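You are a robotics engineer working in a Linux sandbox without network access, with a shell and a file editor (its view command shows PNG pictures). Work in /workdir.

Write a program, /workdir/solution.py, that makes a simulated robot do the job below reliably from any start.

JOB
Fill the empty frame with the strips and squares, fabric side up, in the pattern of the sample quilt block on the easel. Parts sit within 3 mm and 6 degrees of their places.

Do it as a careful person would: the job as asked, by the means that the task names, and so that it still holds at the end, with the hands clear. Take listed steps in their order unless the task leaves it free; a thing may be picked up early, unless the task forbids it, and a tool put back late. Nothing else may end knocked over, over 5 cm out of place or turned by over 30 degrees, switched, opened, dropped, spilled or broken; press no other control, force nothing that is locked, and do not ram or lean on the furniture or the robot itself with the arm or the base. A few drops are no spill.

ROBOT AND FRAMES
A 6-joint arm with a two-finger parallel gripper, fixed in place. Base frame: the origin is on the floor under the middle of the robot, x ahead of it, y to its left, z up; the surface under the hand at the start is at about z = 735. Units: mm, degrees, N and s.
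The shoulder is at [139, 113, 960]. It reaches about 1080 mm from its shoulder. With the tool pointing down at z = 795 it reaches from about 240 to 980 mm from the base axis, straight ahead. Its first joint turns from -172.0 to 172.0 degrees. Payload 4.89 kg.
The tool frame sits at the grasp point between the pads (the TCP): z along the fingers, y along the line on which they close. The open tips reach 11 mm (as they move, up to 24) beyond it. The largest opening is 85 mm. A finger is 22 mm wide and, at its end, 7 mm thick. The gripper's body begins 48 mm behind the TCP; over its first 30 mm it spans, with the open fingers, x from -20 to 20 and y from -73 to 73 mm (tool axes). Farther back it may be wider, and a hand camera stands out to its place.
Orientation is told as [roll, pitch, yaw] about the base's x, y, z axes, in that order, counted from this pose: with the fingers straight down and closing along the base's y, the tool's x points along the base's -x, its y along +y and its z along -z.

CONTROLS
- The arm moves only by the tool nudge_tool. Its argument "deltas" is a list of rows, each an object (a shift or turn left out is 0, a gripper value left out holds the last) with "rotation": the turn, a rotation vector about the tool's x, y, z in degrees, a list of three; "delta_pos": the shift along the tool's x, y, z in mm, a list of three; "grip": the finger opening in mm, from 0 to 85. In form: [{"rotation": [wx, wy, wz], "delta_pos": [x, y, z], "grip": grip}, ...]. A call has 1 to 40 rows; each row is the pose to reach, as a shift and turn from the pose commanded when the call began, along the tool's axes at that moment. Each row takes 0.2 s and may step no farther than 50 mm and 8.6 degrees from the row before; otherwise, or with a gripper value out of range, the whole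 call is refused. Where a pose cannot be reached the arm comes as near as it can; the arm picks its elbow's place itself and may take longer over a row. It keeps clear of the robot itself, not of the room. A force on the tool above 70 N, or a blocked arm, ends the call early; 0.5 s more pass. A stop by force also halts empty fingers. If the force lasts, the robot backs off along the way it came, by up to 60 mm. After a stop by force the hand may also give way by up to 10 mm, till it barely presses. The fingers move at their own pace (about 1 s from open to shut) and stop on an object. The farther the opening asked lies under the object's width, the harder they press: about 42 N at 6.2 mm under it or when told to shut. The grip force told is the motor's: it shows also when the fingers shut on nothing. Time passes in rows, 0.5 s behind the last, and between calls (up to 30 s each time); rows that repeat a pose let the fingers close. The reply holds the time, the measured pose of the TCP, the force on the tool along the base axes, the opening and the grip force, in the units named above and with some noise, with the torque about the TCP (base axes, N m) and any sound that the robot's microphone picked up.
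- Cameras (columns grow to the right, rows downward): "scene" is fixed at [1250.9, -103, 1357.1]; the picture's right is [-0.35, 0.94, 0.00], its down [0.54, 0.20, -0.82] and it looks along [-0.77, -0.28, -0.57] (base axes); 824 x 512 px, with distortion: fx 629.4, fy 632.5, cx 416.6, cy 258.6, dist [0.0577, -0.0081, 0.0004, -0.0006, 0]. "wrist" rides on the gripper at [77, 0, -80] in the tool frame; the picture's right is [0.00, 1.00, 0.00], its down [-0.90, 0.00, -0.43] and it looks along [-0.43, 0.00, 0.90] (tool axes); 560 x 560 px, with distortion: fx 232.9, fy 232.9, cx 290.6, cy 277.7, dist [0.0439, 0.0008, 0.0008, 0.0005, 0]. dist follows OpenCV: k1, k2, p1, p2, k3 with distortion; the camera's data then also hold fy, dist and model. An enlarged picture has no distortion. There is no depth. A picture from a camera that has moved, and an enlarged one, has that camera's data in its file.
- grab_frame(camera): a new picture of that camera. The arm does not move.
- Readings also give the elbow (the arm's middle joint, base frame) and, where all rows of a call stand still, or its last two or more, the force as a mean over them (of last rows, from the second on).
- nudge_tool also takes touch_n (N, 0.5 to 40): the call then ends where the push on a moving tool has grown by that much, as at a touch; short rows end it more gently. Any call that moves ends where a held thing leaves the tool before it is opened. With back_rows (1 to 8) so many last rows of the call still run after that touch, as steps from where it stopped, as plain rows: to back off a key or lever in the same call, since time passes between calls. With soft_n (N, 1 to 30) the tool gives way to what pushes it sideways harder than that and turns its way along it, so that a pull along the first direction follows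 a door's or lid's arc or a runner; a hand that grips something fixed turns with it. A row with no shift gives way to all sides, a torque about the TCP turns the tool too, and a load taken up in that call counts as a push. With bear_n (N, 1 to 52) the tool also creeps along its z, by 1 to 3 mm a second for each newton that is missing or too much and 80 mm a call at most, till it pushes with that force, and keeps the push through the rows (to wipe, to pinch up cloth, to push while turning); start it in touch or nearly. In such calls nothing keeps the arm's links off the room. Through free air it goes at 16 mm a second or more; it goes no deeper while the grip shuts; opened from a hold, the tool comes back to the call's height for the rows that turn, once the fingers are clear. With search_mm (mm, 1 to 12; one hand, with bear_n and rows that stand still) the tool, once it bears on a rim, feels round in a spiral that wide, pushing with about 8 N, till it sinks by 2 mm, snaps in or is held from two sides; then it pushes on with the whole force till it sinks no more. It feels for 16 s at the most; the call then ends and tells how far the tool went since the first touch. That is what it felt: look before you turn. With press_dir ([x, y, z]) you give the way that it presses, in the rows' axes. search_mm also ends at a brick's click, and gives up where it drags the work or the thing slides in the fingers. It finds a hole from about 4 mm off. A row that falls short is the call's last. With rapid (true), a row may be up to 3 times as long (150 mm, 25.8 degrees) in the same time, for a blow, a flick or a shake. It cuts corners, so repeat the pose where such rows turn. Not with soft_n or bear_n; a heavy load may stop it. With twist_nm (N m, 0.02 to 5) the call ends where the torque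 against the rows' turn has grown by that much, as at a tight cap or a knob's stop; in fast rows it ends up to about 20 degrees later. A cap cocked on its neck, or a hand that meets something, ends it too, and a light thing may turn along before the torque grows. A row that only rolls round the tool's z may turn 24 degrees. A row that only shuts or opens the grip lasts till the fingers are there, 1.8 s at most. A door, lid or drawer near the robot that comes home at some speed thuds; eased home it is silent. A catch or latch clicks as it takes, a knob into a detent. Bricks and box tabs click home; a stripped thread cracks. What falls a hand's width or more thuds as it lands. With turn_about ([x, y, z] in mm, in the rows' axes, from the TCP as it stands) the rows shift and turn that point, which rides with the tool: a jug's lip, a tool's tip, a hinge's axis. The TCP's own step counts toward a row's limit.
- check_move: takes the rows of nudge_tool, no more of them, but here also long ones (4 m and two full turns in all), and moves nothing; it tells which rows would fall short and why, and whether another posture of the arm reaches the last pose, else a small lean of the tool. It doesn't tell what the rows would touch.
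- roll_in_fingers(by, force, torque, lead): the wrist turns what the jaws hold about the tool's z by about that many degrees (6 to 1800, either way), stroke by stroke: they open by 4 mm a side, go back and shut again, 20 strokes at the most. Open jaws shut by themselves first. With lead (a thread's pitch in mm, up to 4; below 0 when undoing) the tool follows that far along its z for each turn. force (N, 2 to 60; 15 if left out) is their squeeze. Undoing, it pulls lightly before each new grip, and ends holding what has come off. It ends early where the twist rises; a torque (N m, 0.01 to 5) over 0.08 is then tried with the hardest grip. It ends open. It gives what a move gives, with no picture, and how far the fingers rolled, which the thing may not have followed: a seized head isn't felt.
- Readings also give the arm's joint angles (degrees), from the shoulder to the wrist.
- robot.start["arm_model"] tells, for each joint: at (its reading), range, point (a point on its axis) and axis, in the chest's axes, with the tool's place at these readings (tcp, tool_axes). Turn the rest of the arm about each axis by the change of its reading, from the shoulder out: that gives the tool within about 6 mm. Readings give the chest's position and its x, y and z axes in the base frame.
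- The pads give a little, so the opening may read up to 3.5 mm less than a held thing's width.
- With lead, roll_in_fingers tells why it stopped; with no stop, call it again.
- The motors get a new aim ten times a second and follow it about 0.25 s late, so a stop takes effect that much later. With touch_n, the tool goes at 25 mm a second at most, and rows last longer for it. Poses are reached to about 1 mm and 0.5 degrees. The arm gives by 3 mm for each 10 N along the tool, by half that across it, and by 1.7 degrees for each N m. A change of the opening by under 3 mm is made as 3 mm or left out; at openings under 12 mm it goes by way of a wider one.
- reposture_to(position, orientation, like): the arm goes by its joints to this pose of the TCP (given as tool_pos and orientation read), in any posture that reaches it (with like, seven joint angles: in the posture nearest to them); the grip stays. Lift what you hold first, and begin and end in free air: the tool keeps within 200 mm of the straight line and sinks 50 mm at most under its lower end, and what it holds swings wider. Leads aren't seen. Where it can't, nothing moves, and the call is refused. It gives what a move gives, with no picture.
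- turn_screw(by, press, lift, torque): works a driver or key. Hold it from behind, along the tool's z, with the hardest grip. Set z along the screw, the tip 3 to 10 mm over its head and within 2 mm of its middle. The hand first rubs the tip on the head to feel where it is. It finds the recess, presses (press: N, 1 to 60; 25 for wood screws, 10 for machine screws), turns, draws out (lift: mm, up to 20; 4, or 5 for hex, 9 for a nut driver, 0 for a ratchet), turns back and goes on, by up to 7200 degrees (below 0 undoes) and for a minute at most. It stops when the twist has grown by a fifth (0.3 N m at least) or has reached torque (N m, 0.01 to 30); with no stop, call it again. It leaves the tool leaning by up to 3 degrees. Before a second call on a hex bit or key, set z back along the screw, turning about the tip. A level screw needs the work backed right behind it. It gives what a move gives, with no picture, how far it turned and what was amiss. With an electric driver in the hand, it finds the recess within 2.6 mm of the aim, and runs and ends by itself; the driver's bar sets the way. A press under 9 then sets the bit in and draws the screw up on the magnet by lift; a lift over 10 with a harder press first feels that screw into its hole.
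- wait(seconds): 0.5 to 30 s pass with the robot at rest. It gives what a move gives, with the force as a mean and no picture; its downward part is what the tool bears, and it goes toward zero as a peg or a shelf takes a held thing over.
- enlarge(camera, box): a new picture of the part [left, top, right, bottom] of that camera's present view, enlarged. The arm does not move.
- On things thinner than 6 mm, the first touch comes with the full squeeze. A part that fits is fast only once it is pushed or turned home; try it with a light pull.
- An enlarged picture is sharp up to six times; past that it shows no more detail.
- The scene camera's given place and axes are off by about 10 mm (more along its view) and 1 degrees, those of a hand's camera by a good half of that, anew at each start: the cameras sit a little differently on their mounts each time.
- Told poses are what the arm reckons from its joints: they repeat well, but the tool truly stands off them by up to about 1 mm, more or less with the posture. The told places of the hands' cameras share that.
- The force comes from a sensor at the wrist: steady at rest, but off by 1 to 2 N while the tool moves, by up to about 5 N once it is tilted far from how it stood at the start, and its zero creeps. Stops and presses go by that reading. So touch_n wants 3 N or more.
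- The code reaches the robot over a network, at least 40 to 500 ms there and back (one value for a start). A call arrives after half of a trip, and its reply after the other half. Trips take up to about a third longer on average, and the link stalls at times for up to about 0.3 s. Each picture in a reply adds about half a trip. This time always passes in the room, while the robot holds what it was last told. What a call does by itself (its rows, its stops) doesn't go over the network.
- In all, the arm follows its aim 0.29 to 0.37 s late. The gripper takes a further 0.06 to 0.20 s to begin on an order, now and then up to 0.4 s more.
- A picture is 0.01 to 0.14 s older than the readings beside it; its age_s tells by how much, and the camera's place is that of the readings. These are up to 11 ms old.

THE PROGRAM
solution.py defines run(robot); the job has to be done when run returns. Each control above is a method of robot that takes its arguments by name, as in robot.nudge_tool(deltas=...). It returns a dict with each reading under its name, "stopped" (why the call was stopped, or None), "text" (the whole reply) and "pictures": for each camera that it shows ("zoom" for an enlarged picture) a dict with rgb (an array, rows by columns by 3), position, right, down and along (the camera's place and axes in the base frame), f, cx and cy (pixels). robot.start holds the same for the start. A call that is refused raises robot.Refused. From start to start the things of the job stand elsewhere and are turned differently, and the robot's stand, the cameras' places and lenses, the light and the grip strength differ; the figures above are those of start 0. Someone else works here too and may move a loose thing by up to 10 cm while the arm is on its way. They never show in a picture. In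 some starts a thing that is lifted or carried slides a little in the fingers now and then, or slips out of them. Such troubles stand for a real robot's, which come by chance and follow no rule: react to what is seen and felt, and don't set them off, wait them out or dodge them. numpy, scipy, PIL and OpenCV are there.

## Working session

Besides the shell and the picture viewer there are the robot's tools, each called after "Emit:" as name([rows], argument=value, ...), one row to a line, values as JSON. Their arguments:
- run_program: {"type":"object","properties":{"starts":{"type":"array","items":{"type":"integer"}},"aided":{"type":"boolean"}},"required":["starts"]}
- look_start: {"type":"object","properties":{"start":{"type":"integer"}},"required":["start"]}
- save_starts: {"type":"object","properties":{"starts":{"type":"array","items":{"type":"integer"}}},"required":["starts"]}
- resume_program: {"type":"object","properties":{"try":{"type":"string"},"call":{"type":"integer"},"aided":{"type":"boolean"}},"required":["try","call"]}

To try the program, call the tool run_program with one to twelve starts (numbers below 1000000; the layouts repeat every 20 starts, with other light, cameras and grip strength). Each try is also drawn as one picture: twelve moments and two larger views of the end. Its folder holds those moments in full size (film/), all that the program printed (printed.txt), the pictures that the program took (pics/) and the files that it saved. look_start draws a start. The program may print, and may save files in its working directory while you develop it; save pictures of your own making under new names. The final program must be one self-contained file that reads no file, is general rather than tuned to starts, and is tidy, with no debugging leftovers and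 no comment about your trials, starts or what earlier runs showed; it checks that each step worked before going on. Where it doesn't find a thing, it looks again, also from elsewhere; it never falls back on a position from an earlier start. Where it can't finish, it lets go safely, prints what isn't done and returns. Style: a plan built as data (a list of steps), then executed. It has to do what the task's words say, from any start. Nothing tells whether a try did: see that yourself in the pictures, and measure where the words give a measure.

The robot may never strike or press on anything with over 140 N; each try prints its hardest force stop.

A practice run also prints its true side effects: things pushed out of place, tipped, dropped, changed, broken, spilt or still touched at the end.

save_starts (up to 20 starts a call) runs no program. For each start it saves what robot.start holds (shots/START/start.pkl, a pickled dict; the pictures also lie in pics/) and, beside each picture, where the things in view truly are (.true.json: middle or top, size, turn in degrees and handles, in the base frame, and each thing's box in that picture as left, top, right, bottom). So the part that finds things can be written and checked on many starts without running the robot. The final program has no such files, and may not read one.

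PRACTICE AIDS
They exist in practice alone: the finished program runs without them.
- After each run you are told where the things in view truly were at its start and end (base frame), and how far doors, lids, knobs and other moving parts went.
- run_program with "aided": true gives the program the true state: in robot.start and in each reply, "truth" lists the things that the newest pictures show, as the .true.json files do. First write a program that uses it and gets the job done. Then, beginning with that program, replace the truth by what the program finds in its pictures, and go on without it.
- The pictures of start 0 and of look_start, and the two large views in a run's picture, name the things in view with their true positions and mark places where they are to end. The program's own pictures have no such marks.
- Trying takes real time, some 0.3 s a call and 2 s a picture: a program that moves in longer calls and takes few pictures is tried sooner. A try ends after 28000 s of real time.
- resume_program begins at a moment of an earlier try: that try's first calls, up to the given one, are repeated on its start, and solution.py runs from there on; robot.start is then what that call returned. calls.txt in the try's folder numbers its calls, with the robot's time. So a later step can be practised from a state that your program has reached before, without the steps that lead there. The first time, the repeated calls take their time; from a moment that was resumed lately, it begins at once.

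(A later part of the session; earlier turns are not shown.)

```bash
cd /workdir && ls && wc -l src/* && cat src/a_head.py src/b_vision.py
```

```text
build.sh
dev
pics
runs
shots
solution.py
src
start0
  141 src/a_head.py
  353 src/b_vision.py
  138 src/c_search.py
  182 src/d_arm.py
  481 src/e_job.py
 1295 total
"""Fill the empty frame with the strips and squares in the pattern of the sample block."""
import heapq
from dataclasses import dataclass
from itertools import product

import cv2
import numpy as np
from scipy.ndimage import gaussian_filter1d
from scipy.optimize import least_squares
from scipy.spatial.transform import Rotation

# The kit, in mm.
CELL = 24.0
GRID = 6
PIECE_H = 18.0
BEVEL = 1.0
FRAME_OUT = 84.5
FRAME_IN = 72.5
FRAME_BEVEL = 1.5
FLOOR_H = 11.0
WALL_H = 19.0
SAMPLE_H = 122.0
SAMPLE_SLOPE = 60.0
TABLE_Z = 735.0
KIT = [("red", 1), ("white", 1), ("yellow", 2), ("teal", 2), ("blue", 3), ("pink", 3),
       ("orange", 4), ("green", 4), ("purple", 5), ("yellow", 5), ("pink", 6)]

# Tints are (log R/G, log G/B), counted from the tint of the table top.
TABLE_TINT = np.array([0.21, 0.32])
TINTS = {"red": (1.0, -0.31), "white": (-0.15, -0.26), "yellow": (0.02, 0.88),
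         "teal": (-1.17, -0.29), "blue": (-0.57, -0.74), "pink": (0.36, -0.50),
         "orange": (0.44, 0.43), "green": (-0.64, 0.49), "purple": (0.29, -0.78),
         "wood": (0.15, 0.18)}
SHADED_TINTS = {"pink": (0.42, -0.28), "blue": (-0.32, -0.5), "teal": (-0.85, -0.1), "purple": (0.3, -0.5)}
COLOURS = sorted({colour for colour, _ in KIT})

UP = np.array([0.0, 0.0, 1.0])


def wrap(angle, period=360.0):
    return (angle + period / 2) % period - period / 2


def heading(yaw):
    return np.array([np.cos(np.radians(yaw)), np.sin(np.radians(yaw)), 0.0])


def bearing(vector):
    return np.degrees(np.arctan2(vector[1], vector[0]))


class Pose:
    """A place and a set of axes."""

    def __init__(self, pos, axes):
        self.pos, self.axes = np.array(pos, float), np.array(axes, float)

    @staticmethod
    def at(x=0.0, y=0.0, z=0.0, yaw=0.0, pitch=0.0, roll=0.0):
        return Pose([x, y, z], Rotation.from_euler("xyz", [roll, pitch, yaw], degrees=True).as_matrix())

    def __mul__(self, other):
        return Pose(self.out(other.pos), self.axes @ other.axes)

    def inverse(self):
        return Pose(-self.pos @ self.axes, self.axes.T)

    def out(self, points):
        return np.asarray(points) @ self.axes.T + self.pos

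    def into(self, points):
        return (np.asarray(points) - self.pos) @ self.axes

    def shifted(self, shift):
        return Pose(self.pos + shift, self.axes)

    @property
    def yaw(self):
        return bearing(self.axes[:, 0])

    @property
    def tilt(self):
        return np.degrees(np.arccos(np.clip(self.axes[2, 2], -1, 1)))


@dataclass
class Box:
    """A block that stands on the origin of its pose."""
    pose: Pose
    length: float
    width: float
    height: float
    colour: str = None

    def corners(self, margin=0.0):
        x, y = self.length / 2 + margin, self.width / 2 + margin
        return self.pose.out(list(product((-x, x), (-y, y), (0, self.height))))

    def crossed(self, eye, points):
        """Whether the block lies between the eye and each of the points."""
        start = self.pose.into(eye)
        way = self.pose.into(points) - start
        way = np.where(np.abs(way) < 1e-9, 1e-9, way)
        corner = np.array([self.length / 2, self.width / 2, self.height]) - (BEVEL / 2, BEVEL / 2, BEVEL)
        low, high = (corner * (-1, -1, 0) - start) / way, (corner - start) / way
        enter, leave = np.minimum(low, high).max(-1), np.maximum(low, high).min(-1)
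        return (enter < leave) & (enter < 1) & (leave > 0)

    def distance(self, points):
        local = self.pose.into(points) - UP * self.height / 2
        over = np.abs(local) - np.array([self.length, self.width, self.height]) / 2
        return np.linalg.norm(np.maximum(over, 0), axis=-1) + np.minimum(over.max(-1), 0)




@dataclass
class Easel:
    """The easel, by the point on the table under the middle of the sample, with x to the viewer's right."""
    pose: Pose
    HALF_WIDTH = 85.0
    PROFILE = np.array([(-49, 0), (-49, 46), (-37, 60), (36, 185), (51, 191), (68, 182), (104, 0)], float)

    @property
    def face(self):
        return self.pose * Pose.at(z=SAMPLE_H, roll=SAMPLE_SLOPE)

    def planes(self):
        edges = np.diff(self.PROFILE, axis=0)
        normals = np.c_[np.zeros(len(edges)), -edges[:, 1], edges[:, 0]] / np.hypot(*edges.T)[:, None]
        return normals, np.sum(normals[:, 1:] * self.PROFILE[:-1], 1)

    def distance(self, points):
        local = self.pose.into(points)
        normals, limits = self.planes()
        over = np.stack([np.abs(local[..., 0]) - self.HALF_WIDTH, (local @ normals.T - limits).max(-1)], -1)
        return np.linalg.norm(np.maximum(over, 0), axis=-1) + np.minimum(over.max(-1), 0)

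    def boxes(self):
        """The board and the foot, as far as they block a view."""
        return [Box(self.face * Pose.at(z=-30), 176, 176, 32), Box(self.pose * Pose.at(y=-20), 176, 64, 48)]
def tint_of(rgb):
    """Tint and log brightness of colours."""
    log = np.log(rgb + 4.0)
    return np.stack([log[..., 0] - log[..., 1], log[..., 1] - log[..., 2], log.mean(-1)], -1)


def table_tint(rgb):
    """The commonest wood-like tint in the middle of a picture."""
    rows, cols = rgb.shape[:2]
    part = cv2.blur(rgb[rows // 8:rows * 7 // 8, cols // 6:cols * 5 // 6].astype(np.float32), (5, 5))
    tints = tint_of(part[::3, ::3]).reshape(-1, 3)
    tints = tints[tints[:, 2] > np.percentile(tints[:, 2], 45), :2]
    mode = TABLE_TINT
    for reach in (0.2, 0.12, 0.08, 0.05, 0.05, 0.04):
        near = np.linalg.norm(tints - mode, axis=1) < reach
        if near.any():
            mode = np.median(tints[near], axis=0)
    return mode


def likeness(tints, colour):
    """About 1 where the tint is that of the colour, lit or shaded; 0 on the table and on unlike colours."""
    levels = []
    for x, y in {TINTS[colour], SHADED_TINTS.get(colour, TINTS[colour])}:
        size = float(np.hypot(x, y))
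        along = (tints[..., 0] * x + tints[..., 1] * y) / size ** 2
        across = np.abs(tints[..., 0] * y - tints[..., 1] * x) / size
        off = np.maximum(across - 0.07 - 0.2 * size * np.maximum(along, 0), 0) / (0.3 * size + 0.05)
        if colour in ("wood", "white"):
            off = off + np.maximum(along - 2.2, 0)
        levels.append(np.minimum(along, 1) - off)
    return np.clip(np.max(levels, axis=0), -0.3, 1)


def mismatches(tints):
    """For each colour of the kit, how much farther it lies from the tints than the nearest one does."""
    apart = np.array([np.linalg.norm(tints[..., :2] - TINTS[colour], axis=-1) for colour in COLOURS])
    return dict(zip(COLOURS, apart - apart.min(0)))


class View:
    """A picture with its camera; mount is the correction to the camera's told place."""

    def __init__(self, picture, tint, mount=None, blockers=()):
        self.rgb = np.asarray(picture["rgb"], np.float32)
        left, _, right = np.linalg.svd(np.array([picture[k] for k in ("right", "down", "along")]).T)
        self.told = Pose(picture["position"], left @ right)
        self.focal = np.array([picture["f"], picture.get("fy", picture["f"])])
        self.centre = np.array([picture["cx"], picture["cy"]])
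        self.dist = picture.get("dist", np.zeros(5))
        self.tint = np.r_[tint, 0].astype(np.float32)
        self.blockers = list(blockers)
        self.remount(np.zeros(6) if mount is None else mount)

    def remount(self, mount):
        self.camera = self.told * Pose.at(*mount)

    def project(self, points):
        local = self.camera.into(points)
        depth = np.maximum(local[..., 2], 1e-3)
        x, y = np.clip(local[..., 0] / depth, -3, 3), np.clip(local[..., 1] / depth, -3, 3)
        k1, k2, p1, p2, k3 = self.dist
        r2 = x * x + y * y
        gain = 1 + np.minimum(r2, 3) * (k1 + np.minimum(r2, 3) * (k2 + np.minimum(r2, 3) * k3))
        return np.stack([x * gain + 2 * p1 * x * y + p2 * (r2 + 2 * x * x),
                         y * gain + 2 * p2 * x * y + p1 * (r2 + 2 * y * y)], -1) * self.focal + self.centre

    def colours(self, points):
        """The colours at a two-dimensional array of points, and which of them are in the picture."""
        pixels = self.project(points).astype(np.float32)
        inside = ((pixels >= 0) & (pixels <= np.array(self.rgb.shape[1::-1]) - 1)).all(-1)
        return cv2.remap(self.rgb, pixels, None, cv2.INTER_LINEAR, borderMode=cv2.BORDER_REPLICATE), inside

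    def grain(self, point):
        """The size of a pixel at the point, in mm."""
        return np.linalg.norm(point - self.camera.pos) / self.focal[0]

    def tints(self, rgb):
        return tint_of(rgb) - self.tint

    def hidden(self, points, boxes=()):
        hidden = np.zeros(points.shape[:-1], bool)
        for box in [*self.blockers, *boxes]:
            hidden |= box.crossed(self.camera.pos, points)
        return hidden

    def plan(self, middle, reach, step, boxes=()):
        """Tints on a level square round the middle (rows along y), and where they are valid."""
        ticks = np.arange(-reach, reach + step / 2, step)
        points = middle + np.stack([*np.meshgrid(ticks, ticks), np.zeros((len(ticks),) * 2)], -1)
        rgb, inside = self.colours(points)
        return self.tints(cv2.GaussianBlur(rgb, (0, 0), 0.7)), inside & ~self.hidden(points, boxes)


@dataclass
class Ring:
    """Four edges round a pose, with their cross-section (offset, height), facing out (1) or in (-1).

    Inside lies the named colour or, with None, a plain face that is told by its own colour.
    """
    colour: str
    halves: tuple
    section: list
    facing: int = 1
    pose: Pose = Pose.at()

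    def edges(self, eye):
        """The outline as seen from the eye: (middle, direction, outward normal, half length) each."""
        eye = self.pose.into(eye)
        for side in range(4):
            normal, half = heading(90 * side), self.halves[side % 2]
            offset, z = max(self.section,
                            key=lambda c: self.facing * (half + c[0] - eye @ normal) / (eye[2] - c[1]))
            yield (self.pose.out(normal * (half + offset) + UP * z), self.pose.axes @ heading(90 * side + 90),
                   self.pose.axes @ normal * self.facing, self.halves[1 - side % 2])


def piece_size(cells):
    return cells * CELL, CELL, PIECE_H


def piece_shape(colour, cells, pose=Pose.at()):
    length, width, height = piece_size(cells)
    section = [(0, height - BEVEL), (-BEVEL, height)] + ([] if colour == "white" else [(0, BEVEL)])
    return [Ring(colour, (length / 2, width / 2), section, 1, pose)]


def top_shape(colour, cells, pose=Pose.at()):
    return [Ring(colour, (cells * CELL / 2, CELL / 2), [(-BEVEL / 2, PIECE_H - BEVEL / 2)], 1, pose)]


def frame_shape():
    return [Ring(None, (FRAME_OUT,) * 2, [(0, WALL_H)]),
            Ring("wood", (FRAME_IN,) * 2, [(0, FLOOR_H), (0, WALL_H - FRAME_BEVEL)], -1)]


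@dataclass
class Marks:
    """Outline points found in a view: their rays in the camera's axes and their edges on the shape."""
    rays: np.ndarray
    points: np.ndarray
    directions: np.ndarray
    normals: np.ndarray
    edge: np.ndarray
    sought: np.ndarray
    lengthwise: np.ndarray

    def misses(self, camera, pose):
        """How far each ray passes outside its edge, in mm."""
        local = pose.inverse() * camera
        across = np.cross(self.rays @ local.axes.T, self.directions)
        across /= np.linalg.norm(across, axis=1, keepdims=True)
        across *= np.sign(np.sum(across * self.normals, 1, keepdims=True))
        return np.sum((local.pos - self.points) * across, 1)


def colour_ends(rgb, tints, colour, offsets):
    """For each line of samples, the offset where the colour ends and whether that is clear."""
    if colour is None:
        apart = (tints - tints[:, :4].mean(1, keepdims=True)) * np.array([2.5, 2.5, 1.0])
        level = -np.tanh(np.linalg.norm(apart, axis=-1) / 0.35)
    elif colour == "white":
        level = 0.5 * likeness(tints, colour) + tints[..., 2]
    else:
        level = likeness(tints, colour)
    fall = -gaussian_filter1d(level, 2.0, axis=1, order=1) * 5
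    weighed = fall * np.exp(-0.5 * (offsets / offsets[-1]) ** 2)
    rows, best = np.arange(len(rgb)), weighed[:, 5:-5].argmax(1) + 5
    clear = (fall[rows, best] > 0.15) & (fall[rows, best] >= 0.97 * np.maximum(fall[rows, best - 1], fall[rows, best + 1]))
    sharp = np.linalg.norm(gaussian_filter1d(rgb, 1.2, axis=1, order=1), axis=-1)
    best += np.array([sharp[rows, best + k] for k in range(-2, 3)]).argmax(0) - 2
    before, peak, after = (sharp[rows, best + k] for k in (-1, 0, 1))
    between = np.clip((before - after) / np.minimum(2 * (before - 2 * peak + after), -1e-6), -0.5, 0.5)
    return offsets[best] + between * (offsets[1] - offsets[0]), clear


def find_marks(view, shape, pose, reach, boxes=()):
    """Look along the outline, within reach of it, for the places where the shape's colour ends."""
    eye = pose.into(view.camera.pos)
    found, sought, lengthwise = [], [], []
    for ring in shape:
        alike = [box for box in boxes if ring.colour and box.colour and likeness(np.array(TINTS[box.colour]), ring.colour) > 0.45]
        for middle, direction, normal, half in ring.edges(eye):
            step = max(view.grain(pose.out(middle)) / 2, reach / 30)
            offsets = np.arange(-int(reach / step) - 6, int(reach / step) + 7) * step
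            span = half - min(3 + reach / 2, half / 2)
            points = middle + np.linspace(-span, span, int(np.clip(span, 8, 40)))[:, None] * direction
            comb = offsets[:, None] * normal + np.linspace(-1, 1, 5)[:, None, None] * direction
            rgb, inside = view.colours(pose.out(points[:, None] + comb.reshape(-1, 3)))
            rgb = rgb.reshape(len(points), 5, -1, 3).mean(1)
            offset, clear = colour_ends(rgb, view.tints(rgb), ring.colour, offsets)
            visible = inside.all(1) & ~view.hidden(pose.out(points + UP * 0.6), boxes)
            if ring.colour is None:
                visible &= ~view.hidden(pose.out(points + offsets[0] * normal + UP * 0.6), boxes)
            for box in alike:
                beside = pose.out(points + (reach + 1) * normal)
                visible &= ~box.crossed(view.camera.pos, 2 * beside - view.camera.pos)
            rays = view.camera.into(pose.out(points + offset[:, None] * normal))
            found += [(rays[i], points[i], direction, normal, len(sought)) for i in np.flatnonzero(visible & clear)]
            sought.append(visible.sum())
            lengthwise.append(abs(direction[0]) > 0.7)
    columns = [np.array([f[k] for f in found]).reshape(-1, 3) for k in range(4)]
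    return Marks(*columns, np.array([f[4] for f in found], int), np.array(sought), np.array(lengthwise))


def soften(misses, scale):
    """Residuals whose squares add up to a loss that discounts outliers."""
    return np.sign(misses) * np.sqrt(np.log1p((misses / scale) ** 2))


@dataclass
class Fit:
    """A fitted pose; for each edge of the shape, how many marks were sought and how many lie on it."""
    pose: Pose
    hits: np.ndarray
    sought: np.ndarray
    lengthwise: np.ndarray

    @property
    def share(self):
        return self.hits.sum() / max(self.sought.sum(), 1)

    @property
    def fixed(self):
        """Whether most of the outline was found, along both of the shape's axes."""
        return all(self.hits[way].sum() >= max(4, 0.35 * self.sought[way].sum())
                   for way in (self.lengthwise, ~self.lengthwise))

    @property
    def whole(self):
        """Whether something was found and no edge that should show is missing."""
        return self.hits.sum() >= 4 and np.all((self.hits >= 0.2 * self.sought) | (self.sought < 6))

    @property
    def sound(self):
        return self.fixed and self.whole


def fit_shape(views, shape, pose, slack, reaches, boxes=()):
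    """Move the pose till the outline matches; slack says how freely in x, y, z, yaw, pitch and roll."""
    slack = np.array(slack, float)
    free = slack > 0

    def moved(values):
        change = np.zeros(6)
        change[free] = values
        return pose * Pose.at(*change)

    values, grain = np.zeros(free.sum()), max(view.grain(pose.pos) for view in views)
    for reach in reaches:
        marks = [find_marks(view, shape, moved(values), reach, boxes) for view in views]

        def residuals(trial):
            there = moved(trial)
            misses = [m.misses(view.camera, there) for m, view in zip(marks, views)]
            return np.r_[soften(np.concatenate(misses), max(reach / 5, grain)), trial / slack[free]]

        values = least_squares(residuals, values, method="lm", max_nfev=80).x
    pose, hits = moved(values), 0
    for m, view in zip(marks, views):
        close = np.abs(m.misses(view.camera, pose)) < max(reaches[-1] / 2.5, 1.2 * grain)
        hits = hits + np.bincount(m.edge[close], minlength=len(m.sought))
    return Fit(pose, hits, sum(m.sought for m in marks), marks[0].lengthwise)


def band_means(image, valid, angle, step):
    """Turn a plan by the angle; gives a function for means over rectangles, and the map back."""
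    size = len(image)
    turn = cv2.getRotationMatrix2D(((size - 1) / 2,) * 2, float(angle), 1.0)
    both = cv2.warpAffine(np.dstack([image * valid, valid]).astype(np.float32), turn, (size, size))
    filtered = {}

    def mean(x, y, length, width, unseen):
        key = (int(length / step) | 1, int(width / step) | 1)
        if key not in filtered:
            filtered[key] = cv2.blur(both, key, borderType=cv2.BORDER_CONSTANT)
        moved = np.roll(filtered[key], (-round(y / step), -round(x / step)), (0, 1))
        return moved[..., 0] + (1 - moved[..., 1]) * unseen

    return mean


def best_places(score_at, angles, middle, reach, step, count, apart):
    """The best (score, pose) pairs, some way apart, of a score that is given on turned plans."""
    peaks = []
    for angle in angles:
        score = score_at(angle)
        for _ in range(count):
            row, col = np.unravel_index(score.argmax(), score.shape)
            peaks.append((float(score[row, col]), Pose.at(*middle, angle) * Pose.at(col * step - reach, row * step - reach)))
            cv2.circle(score, (int(col), int(row)), int(apart / step), -9.0, -1)
    kept = []
    for score, pose in sorted(peaks, key=lambda peak: -peak[0]):
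        if all(np.linalg.norm(pose.pos - other.pos) > apart for _, other in kept):
            kept.append((score, pose))
    return kept[:count]


def search_frame(view, middle, reach, contents=()):
    """The likeliest (score, pose) of the frame near a point on the table; contents are the boxes laid in it."""
    step, wall = 2.0, (FRAME_IN + FRAME_OUT) / 2
    tints, valid = view.plan(middle + UP * (WALL_H - 2), reach, step)
    wood = np.clip(likeness(tints, "wood"), 0, 1)
    tints, valid_tops = view.plan(middle + UP * (FLOOR_H + PIECE_H), reach, step)
    tops = [np.clip(likeness(tints, box.colour), 0, 1) for box in contents]

    def score_at(angle):
        mean = band_means(wood, valid, angle, step)
        sides = []
        for x, y in ((1, 0), (0, 1), (-1, 0), (0, -1)):
            size = (6, 130) if x else (130, 6)
            inner, band, outer = (mean(x * r, y * r, *size, 0.3) for r in (wall - 16, wall, wall + 16))
            sides.append(band - (inner + outer) / 2)
        parts = [(np.mean(sides, 0) + np.min(sides, 0)) / 2]
        for box, top in zip(contents, tops):
            size = np.abs(box.pose.axes @ (box.length, box.width, 0))[:2]
            parts.append(band_means(top, valid_tops, angle, step)(*box.pose.pos[:2], *size, 0.5))
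        return np.mean(parts, 0)

    return best_places(score_at, np.arange(0, 360 if contents else 90, 3), middle, reach, step, 1, 50)[0]


def calibrate(views, frame):
    """The hand camera's mount, the frame's pose and the worst view's share of hits, from views at several yaws."""
    rim, values = frame_shape()[:1], np.zeros(11)
    slack = np.array([6, 6, 10, 0.3, 1, 1, 30, 30, 10, 0.3, 0.3])

    def moved(trial):
        return frame * Pose.at(trial[6], trial[7], 0, *trial[8:])

    def misses(trial):
        return [m.misses(view.told * Pose.at(*trial[:6]), moved(trial)) for m, view in zip(marks, views)]

    def solve(scale):
        return least_squares(lambda trial: np.r_[soften(np.concatenate(misses(trial)), scale),
                                                 trial / slack * 0.1 / scale], values, method="lm").x

    marks = []
    for view in views:
        pose = search_frame(view, frame.pos, 140)[1]
        pose = pose * Pose.at(yaw=90 * round((frame.yaw - pose.yaw) / 90))
        pose = fit_shape([view], frame_shape()[1:], pose, (9, 9, 12, 2, 0.3, 0.3), (8, 5, 3)).pose
        pose = fit_shape([view], frame_shape(), pose, (9, 9, 12, 2, 1, 1), (3, 2, 1.5)).pose
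        marks.append(find_marks(view, rim, pose, 1.5))
    for scale in (20, 3, 0.6):
        values = solve(scale)
    for reach in (3, 1.5):
        for view in views:
            view.remount(values[:6])
        marks = [find_marks(view, rim, moved(values), reach) for view in views]
        values = solve(reach / 5)
    share = min(np.sum(np.abs(miss) < 1.0) / max(m.sought.sum(), 1) for miss, m in zip(misses(values), marks))
    return values[:6], moved(values), share
```

```bash
cd /workdir && cat src/c_search.py src/d_arm.py
```

```text
def likeness_plans(views, middle, reach, step, heights, colours, boxes=()):
    """For each colour, how well it fills all the heights over a level square; and where that was seen."""
    totals, count = dict.fromkeys(colours, 0.0), 0
    for view in views:
        tints, valid = zip(*(view.plan(middle + UP * height, reach, step, boxes) for height in heights))
        valid = np.all(valid, axis=0)
        count = count + valid
        for colour in colours:
            levels = [cv2.GaussianBlur(np.clip(likeness(t, colour), 0, 1), (0, 0), 2.5 / step) for t in tints]
            totals[colour] += valid * np.min(levels, axis=0)
    return {colour: (total / np.maximum(count, 1)).astype(np.float32) for colour, total in totals.items()}, count > 0


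def footprints(plan, valid, middle, reach, step, length, width, count):
    """The likeliest (score, pose) pairs of a rectangle of this size on a plan."""
    def score_at(angle):
        mean = band_means(plan, valid, angle, step)
        ends = [mean(x * (length / 2 + 8), 0, 6, width - 6, 0.4) for x in (-1, 1)]
        sides = [mean(0, y * (width / 2 + 8), length - 6, 6, 0.4) for y in (-1, 1)]
        parts = [mean(x * (length - CELL) / 2, 0, CELL - 4, width - 4, 0.3) for x in (-1, 1)]
        inside = (mean(0, 0, length - 3, width - 3, 0.3) + np.minimum(*parts)) / 2
        return inside - 0.55 * (np.maximum(*ends) + np.maximum(*sides))

    turns = np.arange(0, 90 if length == width else 180, np.clip(500 / length, 4, 10))
    return best_places(score_at, turns, middle, reach, step, count, CELL)


def face_tints(views, pose, length, width, boxes=()):
    """The tints that the views show on a rectangle round the pose."""
    xs, ys = (np.linspace(-size / 2, size / 2, int(size / 1.5)) for size in (length, width))
    points = pose.out(np.stack([*np.meshgrid(xs, ys), np.zeros((len(ys), len(xs)))], -1))
    tints = []
    for view in views:
        rgb, inside = view.colours(points)
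        tints.append(view.tints(rgb)[inside & ~view.hidden(points, boxes)])
    return np.concatenate(tints)


def has_colour(views, pose, colour, cells, boxes=()):
    tints = face_tints(views, pose * Pose.at(z=PIECE_H), cells * CELL - 6, CELL - 8, boxes)
    return len(tints) > 20 and mismatches(np.median(tints, axis=0))[colour] < 0.06


def search_pieces(views, kinds, middle, reach, boxes=()):
    """For each (colour, cells) the best match on the level of the middle, or None."""
    step, found = 2.5, []
    colours = {colour for colour, _ in kinds}
    plans, valid = likeness_plans(views, middle, reach, step, (4, PIECE_H - 1), colours, boxes)
    for colour, cells in kinds:
        fits = []
        for score, pose in footprints(plans[colour], valid, middle, reach, step, cells * CELL, CELL, 4):
            if score > 0.2:
                fit = fit_shape(views, piece_shape(colour, cells), pose, (5, 5, 0, 8, 0, 0), (6, 4, 3), boxes)
                if fit.fixed and has_colour(views, fit.pose, colour, cells, boxes):
                    fits.append((score + fit.share + 0.5 * fit.sound, fit))
        found.append(max(fits, key=lambda pair: pair[0])[1] if fits else None)
    return found


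def cell_middles():
    ticks = (np.arange(GRID) - (GRID - 1) / 2) * CELL
    return np.stack([*np.meshgrid(ticks, ticks), np.zeros((GRID, GRID))], -1)


def search_easel(views, middle, reach, step, yaws):
    """The (score, easel) whose square best shows the colours of the kit in their amounts, and none round it."""
    amounts = 4 * np.array([sum(cells for name, cells in KIT if name == colour) for colour in COLOURS])
    unlike_wood = np.array([colour not in ("orange", "red", "white") for colour in COLOURS], np.float32)
    ticks = (np.arange(2 * GRID + 2) - GRID - 0.5) * CELL / 2
    points = Easel(Pose.at()).face.out(np.stack([*np.meshgrid(ticks, ticks), np.zeros((len(ticks),) * 2)], -1))
    margin, inner, outer = int(130 / step), [], []
    for row in points:
        total, count = 0, 0
        for view in views:
            tints, valid = view.plan(middle + UP * row[0, 2], reach + margin * step, step)
            levels = [valid * (mismatch == 0) * (likeness(tints, colour) > 0.5)
                      for colour, mismatch in mismatches(tints).items()]
            total, count = total + np.dstack(levels).astype(np.float32), count + valid.astype(np.float32)
        inner.append(cv2.GaussianBlur(total / np.maximum(count, 1)[..., None], (0, 0), 3 / step))
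        outer.append(inner[-1] @ unlike_wood)
    size, peaks = len(inner[0]) - 2 * margin, []
    for yaw in yaws:
        counts = spill = 0
        shifts = np.round(Pose.at(yaw=yaw).out(points) / step).astype(int) + margin
        for row, col in np.ndindex(len(ticks), len(ticks)):
            x, y, _ = shifts[row, col]
            if {row, col} & {0, len(ticks) - 1}:
                spill = spill + outer[row][y:y + size, x:x + size]
            else:
                counts = counts + inner[row][y:y + size, x:x + size]
        score = (np.minimum(counts, amounts).sum(-1) - spill) / amounts.sum()
        y, x = np.unravel_index(score.argmax(), score.shape)
        peaks.append((score[y, x], Easel(Pose.at(*middle, yaw).shifted([x * step - reach, y * step - reach, 0]))))
    return max(peaks, key=lambda peak: peak[0])


def cell_mismatches(view, face):
    """The mismatches of the cells of a block with this top face, and which cells were seen."""
    patches = [face_tints([view], face * Pose.at(*middle), 15, 15) for middle in cell_middles().reshape(-1, 3)]
    tints = np.array([np.median(patch, axis=0) if len(patch) else np.zeros(3) for patch in patches])
    seen = np.array([len(patch) > 40 for patch in patches])
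    return mismatches(tints.reshape(GRID, GRID, 3)), seen.reshape(GRID, GRID)


def tile(costs, taken=frozenset(), left=tuple(KIT)):
    """The cheapest way to cover the free cells with the pieces left: (cost, [(colour, cells)]), or None."""
    if not left:
        return 0.0, []
    row, col = min(set(np.ndindex(GRID, GRID)) - taken)
    options = []
    for index, (colour, count) in enumerate(left):
        for cells in {tuple((row + k * down, col + k * (1 - down)) for k in range(count)) for down in (0, 1)}:
            if max(cells[-1]) < GRID and taken.isdisjoint(cells):
                values = [costs[colour][cell] for cell in cells]
                rest = max(values) < 0.2 and tile(costs, taken | set(cells), left[:index] + left[index + 1:])
                if rest:
                    options.append((sum(values) + rest[0], [(colour, cells)] + rest[1]))
    return min(options, key=lambda option: option[0]) if options else None


def block_pose(cells, z):
    """The pose of a piece that covers these cells, counted from the middle of the block."""
    x, y, _ = np.mean([cell_middles()[cell] for cell in cells], axis=0)
    return Pose.at(x, y, z, 90.0 if cells[0][0] != cells[-1][0] else 0.0)


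def read_sample(view, easel):
    """The easel's place and the sample's pieces as (colour, cells), or None if they are not clear."""
    easel = search_easel([view], easel.pose.pos, 80, 4.0, bearing(view.camera.pos - easel.pose.pos) + np.arange(20, 161, 3.5))[1]
    for _ in range(2):
        costs, seen = cell_mismatches(view, easel.face)
        tiling = seen.all() and tile(costs)
        if not tiling:
            return None
        shape = [ring for colour, cells in tiling[1] if colour != "white" for ring in
                 top_shape(colour, len(cells), Easel(Pose.at()).face * block_pose(cells, -PIECE_H))]
        easel = Easel(fit_shape([view], shape, easel.pose, (8, 8, 0, 5, 0, 0), (6, 4, 2)).pose)
    return easel, tiling[1]
class Trouble(Exception):
    """A step did not work."""


def tip_depth(opening):
    """How far the fingertips reach beyond the grasp point."""
    return float(np.interp(opening, (0, 24, 45, 65, 85), (24.3, 24.1, 21.8, 17.5, 11.0)))


def hand_boxes(hand, opening):
    """The parts of the gripper that block the hand camera's view."""
    tip, half = tip_depth(opening), opening / 2
    boxes = [Box(hand * Pose.at(z=46), 45, 150, 60)]
    for side in (-1, 1):
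        boxes += [Box(hand * Pose.at(0, side * (half + 4.5), -tip - 1), 25, 11, 41),
                  Box(hand * Pose.at(0, side * (half + 21), 30 - tip), 40, 42, 70)]
    return boxes


def hand_balls(opening):
    """Balls (x, y, z, radius) that cover the hand, with x away from its camera and z up from the grasp point."""
    tip, half = tip_depth(opening), opening / 2
    finger = [(half + 3.5, z - tip, 4) for z in (3.5, 12, 22)]
    finger += [(half + 9, 37 - tip, 7), (half + 26, 51 - tip, 8), (half / 2 + 43, 61 - tip / 2, 8), (60, 72, 9)]
    balls = [(x, side * y, z, radius) for y, z, radius in finger for side in (-1, 1) for x in (-7.5, 0, 7.5)]
    balls += [(0, y, 72, 28) for y in (-20, 20)] + [(0, 0, z, 42) for z in range(100, 221, 20)]
    return np.array(balls + [(-50, 0, 95, 22), (-84, 0, 90, 30)], float)


def box_balls(box):
    """Balls that cover a strip."""
    count = int(box.length / 12) + 1
    line = np.linspace(12 - box.length / 2, box.length / 2 - 12, count)[:, None] * heading(0) + UP * box.height / 2
    return np.c_[box.pose.out(line), np.full(count, 14.0)]


def stance_of(pose, yaw):
    """A pose as (x, y, z, yaw, pitch, roll), wound to lie near the given yaw."""
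    angles = Rotation.from_matrix(pose.axes).as_euler("xyz", degrees=True)[::-1]
    return np.r_[pose.pos, yaw + wrap(angles[0] - yaw), angles[1:]]


def shifted(stance, shift):
    return stance + np.r_[shift, 0, 0, 0]


def raised(stance, height):
    return shifted(stance, UP * height)


def spaced(stances, step, turn=8.0):
    """Stances along the way, after the first, no farther apart than step (mm) and turn (degrees)."""
    rows = []
    for start, end in zip(stances, stances[1:]):
        change = end - start
        count = max(np.linalg.norm(change[:3]) / step, np.abs(change[3:]).sum() / turn, 1)
        rows += list(np.linspace(start, end, int(np.ceil(count)) + 1)[1:])
    return np.array(rows)


class Arm:
    """Moves the hand through stances; their yaw is not wrapped, so that the wrist is never wound too far."""
    TOOL_AXES = np.diag([-1.0, 1.0, -1.0])
    STRETCH, SIDE_STEP, WRIST_LINK, HAND_LINK, WINDING = 808.0, 134.3, 100.0, 242.0, 162.0

    def __init__(self, robot):
        self.robot, self.reading = robot, robot.start
        self.base = np.array(robot.start["chest position"]) + robot.start["arm_model"]["point"][0]
        self.aim = self.stance

    @property
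    def pose(self):
        return Pose.at(*self.reading["tool_pos"], *self.reading["orientation"][::-1])

    @property
    def stance(self):
        joints = self.reading["joint angles"]
        return stance_of(self.pose, joints[0] - joints[-1])

    @property
    def opening(self):
        return self.reading["opening"]

    def swing(self, points):
        """The angle of the first joint with the wrist at these points."""
        x, y = np.moveaxis(np.asarray(points)[..., :2] - self.base[:2], -1, 0)
        return np.degrees(np.arctan2(y, x) - np.arcsin(np.minimum(self.SIDE_STEP / np.hypot(x, y), 1)))

    def windings(self, pose):
        """The stances that give this pose."""
        stance = stance_of(pose, self.swing(pose.pos))
        return stance + np.outer((0, -360, 360), np.eye(6)[3])

    def survey(self, stances, balls, obstacles):
        """For each stance, whether it is in reach, and the gap between the robot and the obstacles."""
        axes = Rotation.from_euler("xyz", stances[:, :2:-1], degrees=True).as_matrix()
        wrist = stances[:, :3] + self.HAND_LINK * axes[:, :, 2]
        swing = self.swing(wrist)
        side = np.c_[-np.sin(np.radians(swing)), np.cos(np.radians(swing)), np.zeros(len(swing))]
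        link = np.cross(side, axes[:, :, 2])
        bend = wrist - self.WRIST_LINK * link / np.linalg.norm(link, axis=1, keepdims=True)
        forearm = bend - self.SIDE_STEP * side
        reached = ((np.linalg.norm(forearm - self.base, axis=1) < self.STRETCH)
                   & (np.linalg.norm((wrist - self.base)[:, :2], axis=1) > 250)
                   & (np.abs(swing - stances[:, 3]) < self.WINDING))
        joints = np.stack([wrist, bend, (bend + forearm) / 2, forearm], 1)
        points = np.concatenate([stances[:, None, :3] + balls[:, :3] @ axes.transpose(0, 2, 1), joints], 1)
        radii = np.r_[balls[:, 3], np.full(4, 55.0)]
        gaps = [(obstacle.distance(points) - radii).min(1) for obstacle in obstacles]
        return reached, np.min([np.full(len(stances), np.inf), *gaps], axis=0)

    def route(self, goal, balls, obstacles, vias, climb):
        """The shortest clear way to the goal, by the given points; climb is the extra cost of each mm of height."""
        ends = np.array([self.aim, goal])
        margin = min(20.0, self.survey(ends, balls, obstacles)[1].min() - 1.5)
        angles = {(yaw, *lean) for yaw, *leans in ends[:, 3:] for lean in (leans, (0, 0))}
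        nodes = np.array([(*via, *angle) for via in vias for angle in angles])
        reached, gaps = self.survey(nodes, balls, obstacles)
        nodes = np.r_[ends, nodes[reached & (gaps > margin)]]
        apart = np.linalg.norm((nodes[:, None] - nodes) * (1, 1, 1, 0.7, 2, 2), axis=-1)
        costs = 10 + apart * (1 + climb * np.maximum((nodes[:, None, 2] + nodes[:, 2]) / 2 - ends[:, 2].min(), 0))
        queue, done = [(0.0, 0.0, [0])], set()
        while queue:
            _, cost, way = heapq.heappop(queue)
            if way[-1] in done:
                continue
            if len(way) > 1:
                reached, gaps = self.survey(spaced(nodes[way[-2:]], 10, 5), balls, obstacles)
                if not reached[2:].all() or gaps.min() < margin:
                    continue
            if way[-1] == 1:
                return list(nodes[way[1:]])
            done.add(way[-1])
            for node in set(range(len(nodes))) - done:
                further = cost + costs[way[-1], node]
                heapq.heappush(queue, (further + apart[node, 1], further, way + [node]))
        raise Trouble("there is no clear way for the arm")

    def move(self, *stances, step=40.0, grip=None, touch=None):
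        """Go through the stances; False if the arm was stopped on the way."""
        rows = spaced([self.aim, *stances, stances[-1]], step)
        options = {} if touch is None else {"touch_n": touch}
        for first in range(0, len(rows), 40):
            part, origin = rows[first:first + 40], Pose.at(*self.aim)
            deltas = []
            for row in part:
                change = origin.inverse() * Pose.at(*row)
                turn = Rotation.from_matrix(change.axes).as_rotvec(degrees=True)
                deltas.append({"delta_pos": (self.TOOL_AXES @ change.pos).tolist(),
                               "rotation": (self.TOOL_AXES @ turn).tolist(),
                               **({} if grip is None else {"grip": float(grip)})})
            self.reading = self.robot.nudge_tool(deltas=deltas, **options)
            if self.reading["stopped"]:
                self.resume(spaced([self.aim, *part], 0.2, 0.2))
                return False
            self.aim = part[-1]
        if np.abs(self.stance - self.aim).max() > 3.5:
            self.aim = self.stance
            raise Trouble("the arm fell short of its aim")
        return True

    def resume(self, way):
        """Take up the aim where the hand was stopped on its way."""
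        misses = np.linalg.norm(way - self.stance, axis=1)
        self.aim = way[misses.argmin()] if misses.min() < 1.5 else self.stance

    def go(self, *stances, **options):
        if not self.move(*stances, **options):
            raise Trouble(f"the arm was stopped: {self.reading['stopped']}")

    def settle(self, stance):
        """Go to the stance, and take out what the readings show to be left over."""
        self.go(stance, step=8)
        for _ in range(4):
            miss = (stance - self.stance) * (1, 1, 0, 1, 0, 0)
            if np.linalg.norm(miss) < 0.6:
                break
            self.go(self.aim + 0.6 * miss)

    def grip(self, opening):
        still = {"delta_pos": [0.0, 0.0, 0.0], "rotation": [0.0, 0.0, 0.0], "grip": float(opening)}
        self.reading = self.robot.nudge_tool(deltas=[still] * 3)
```

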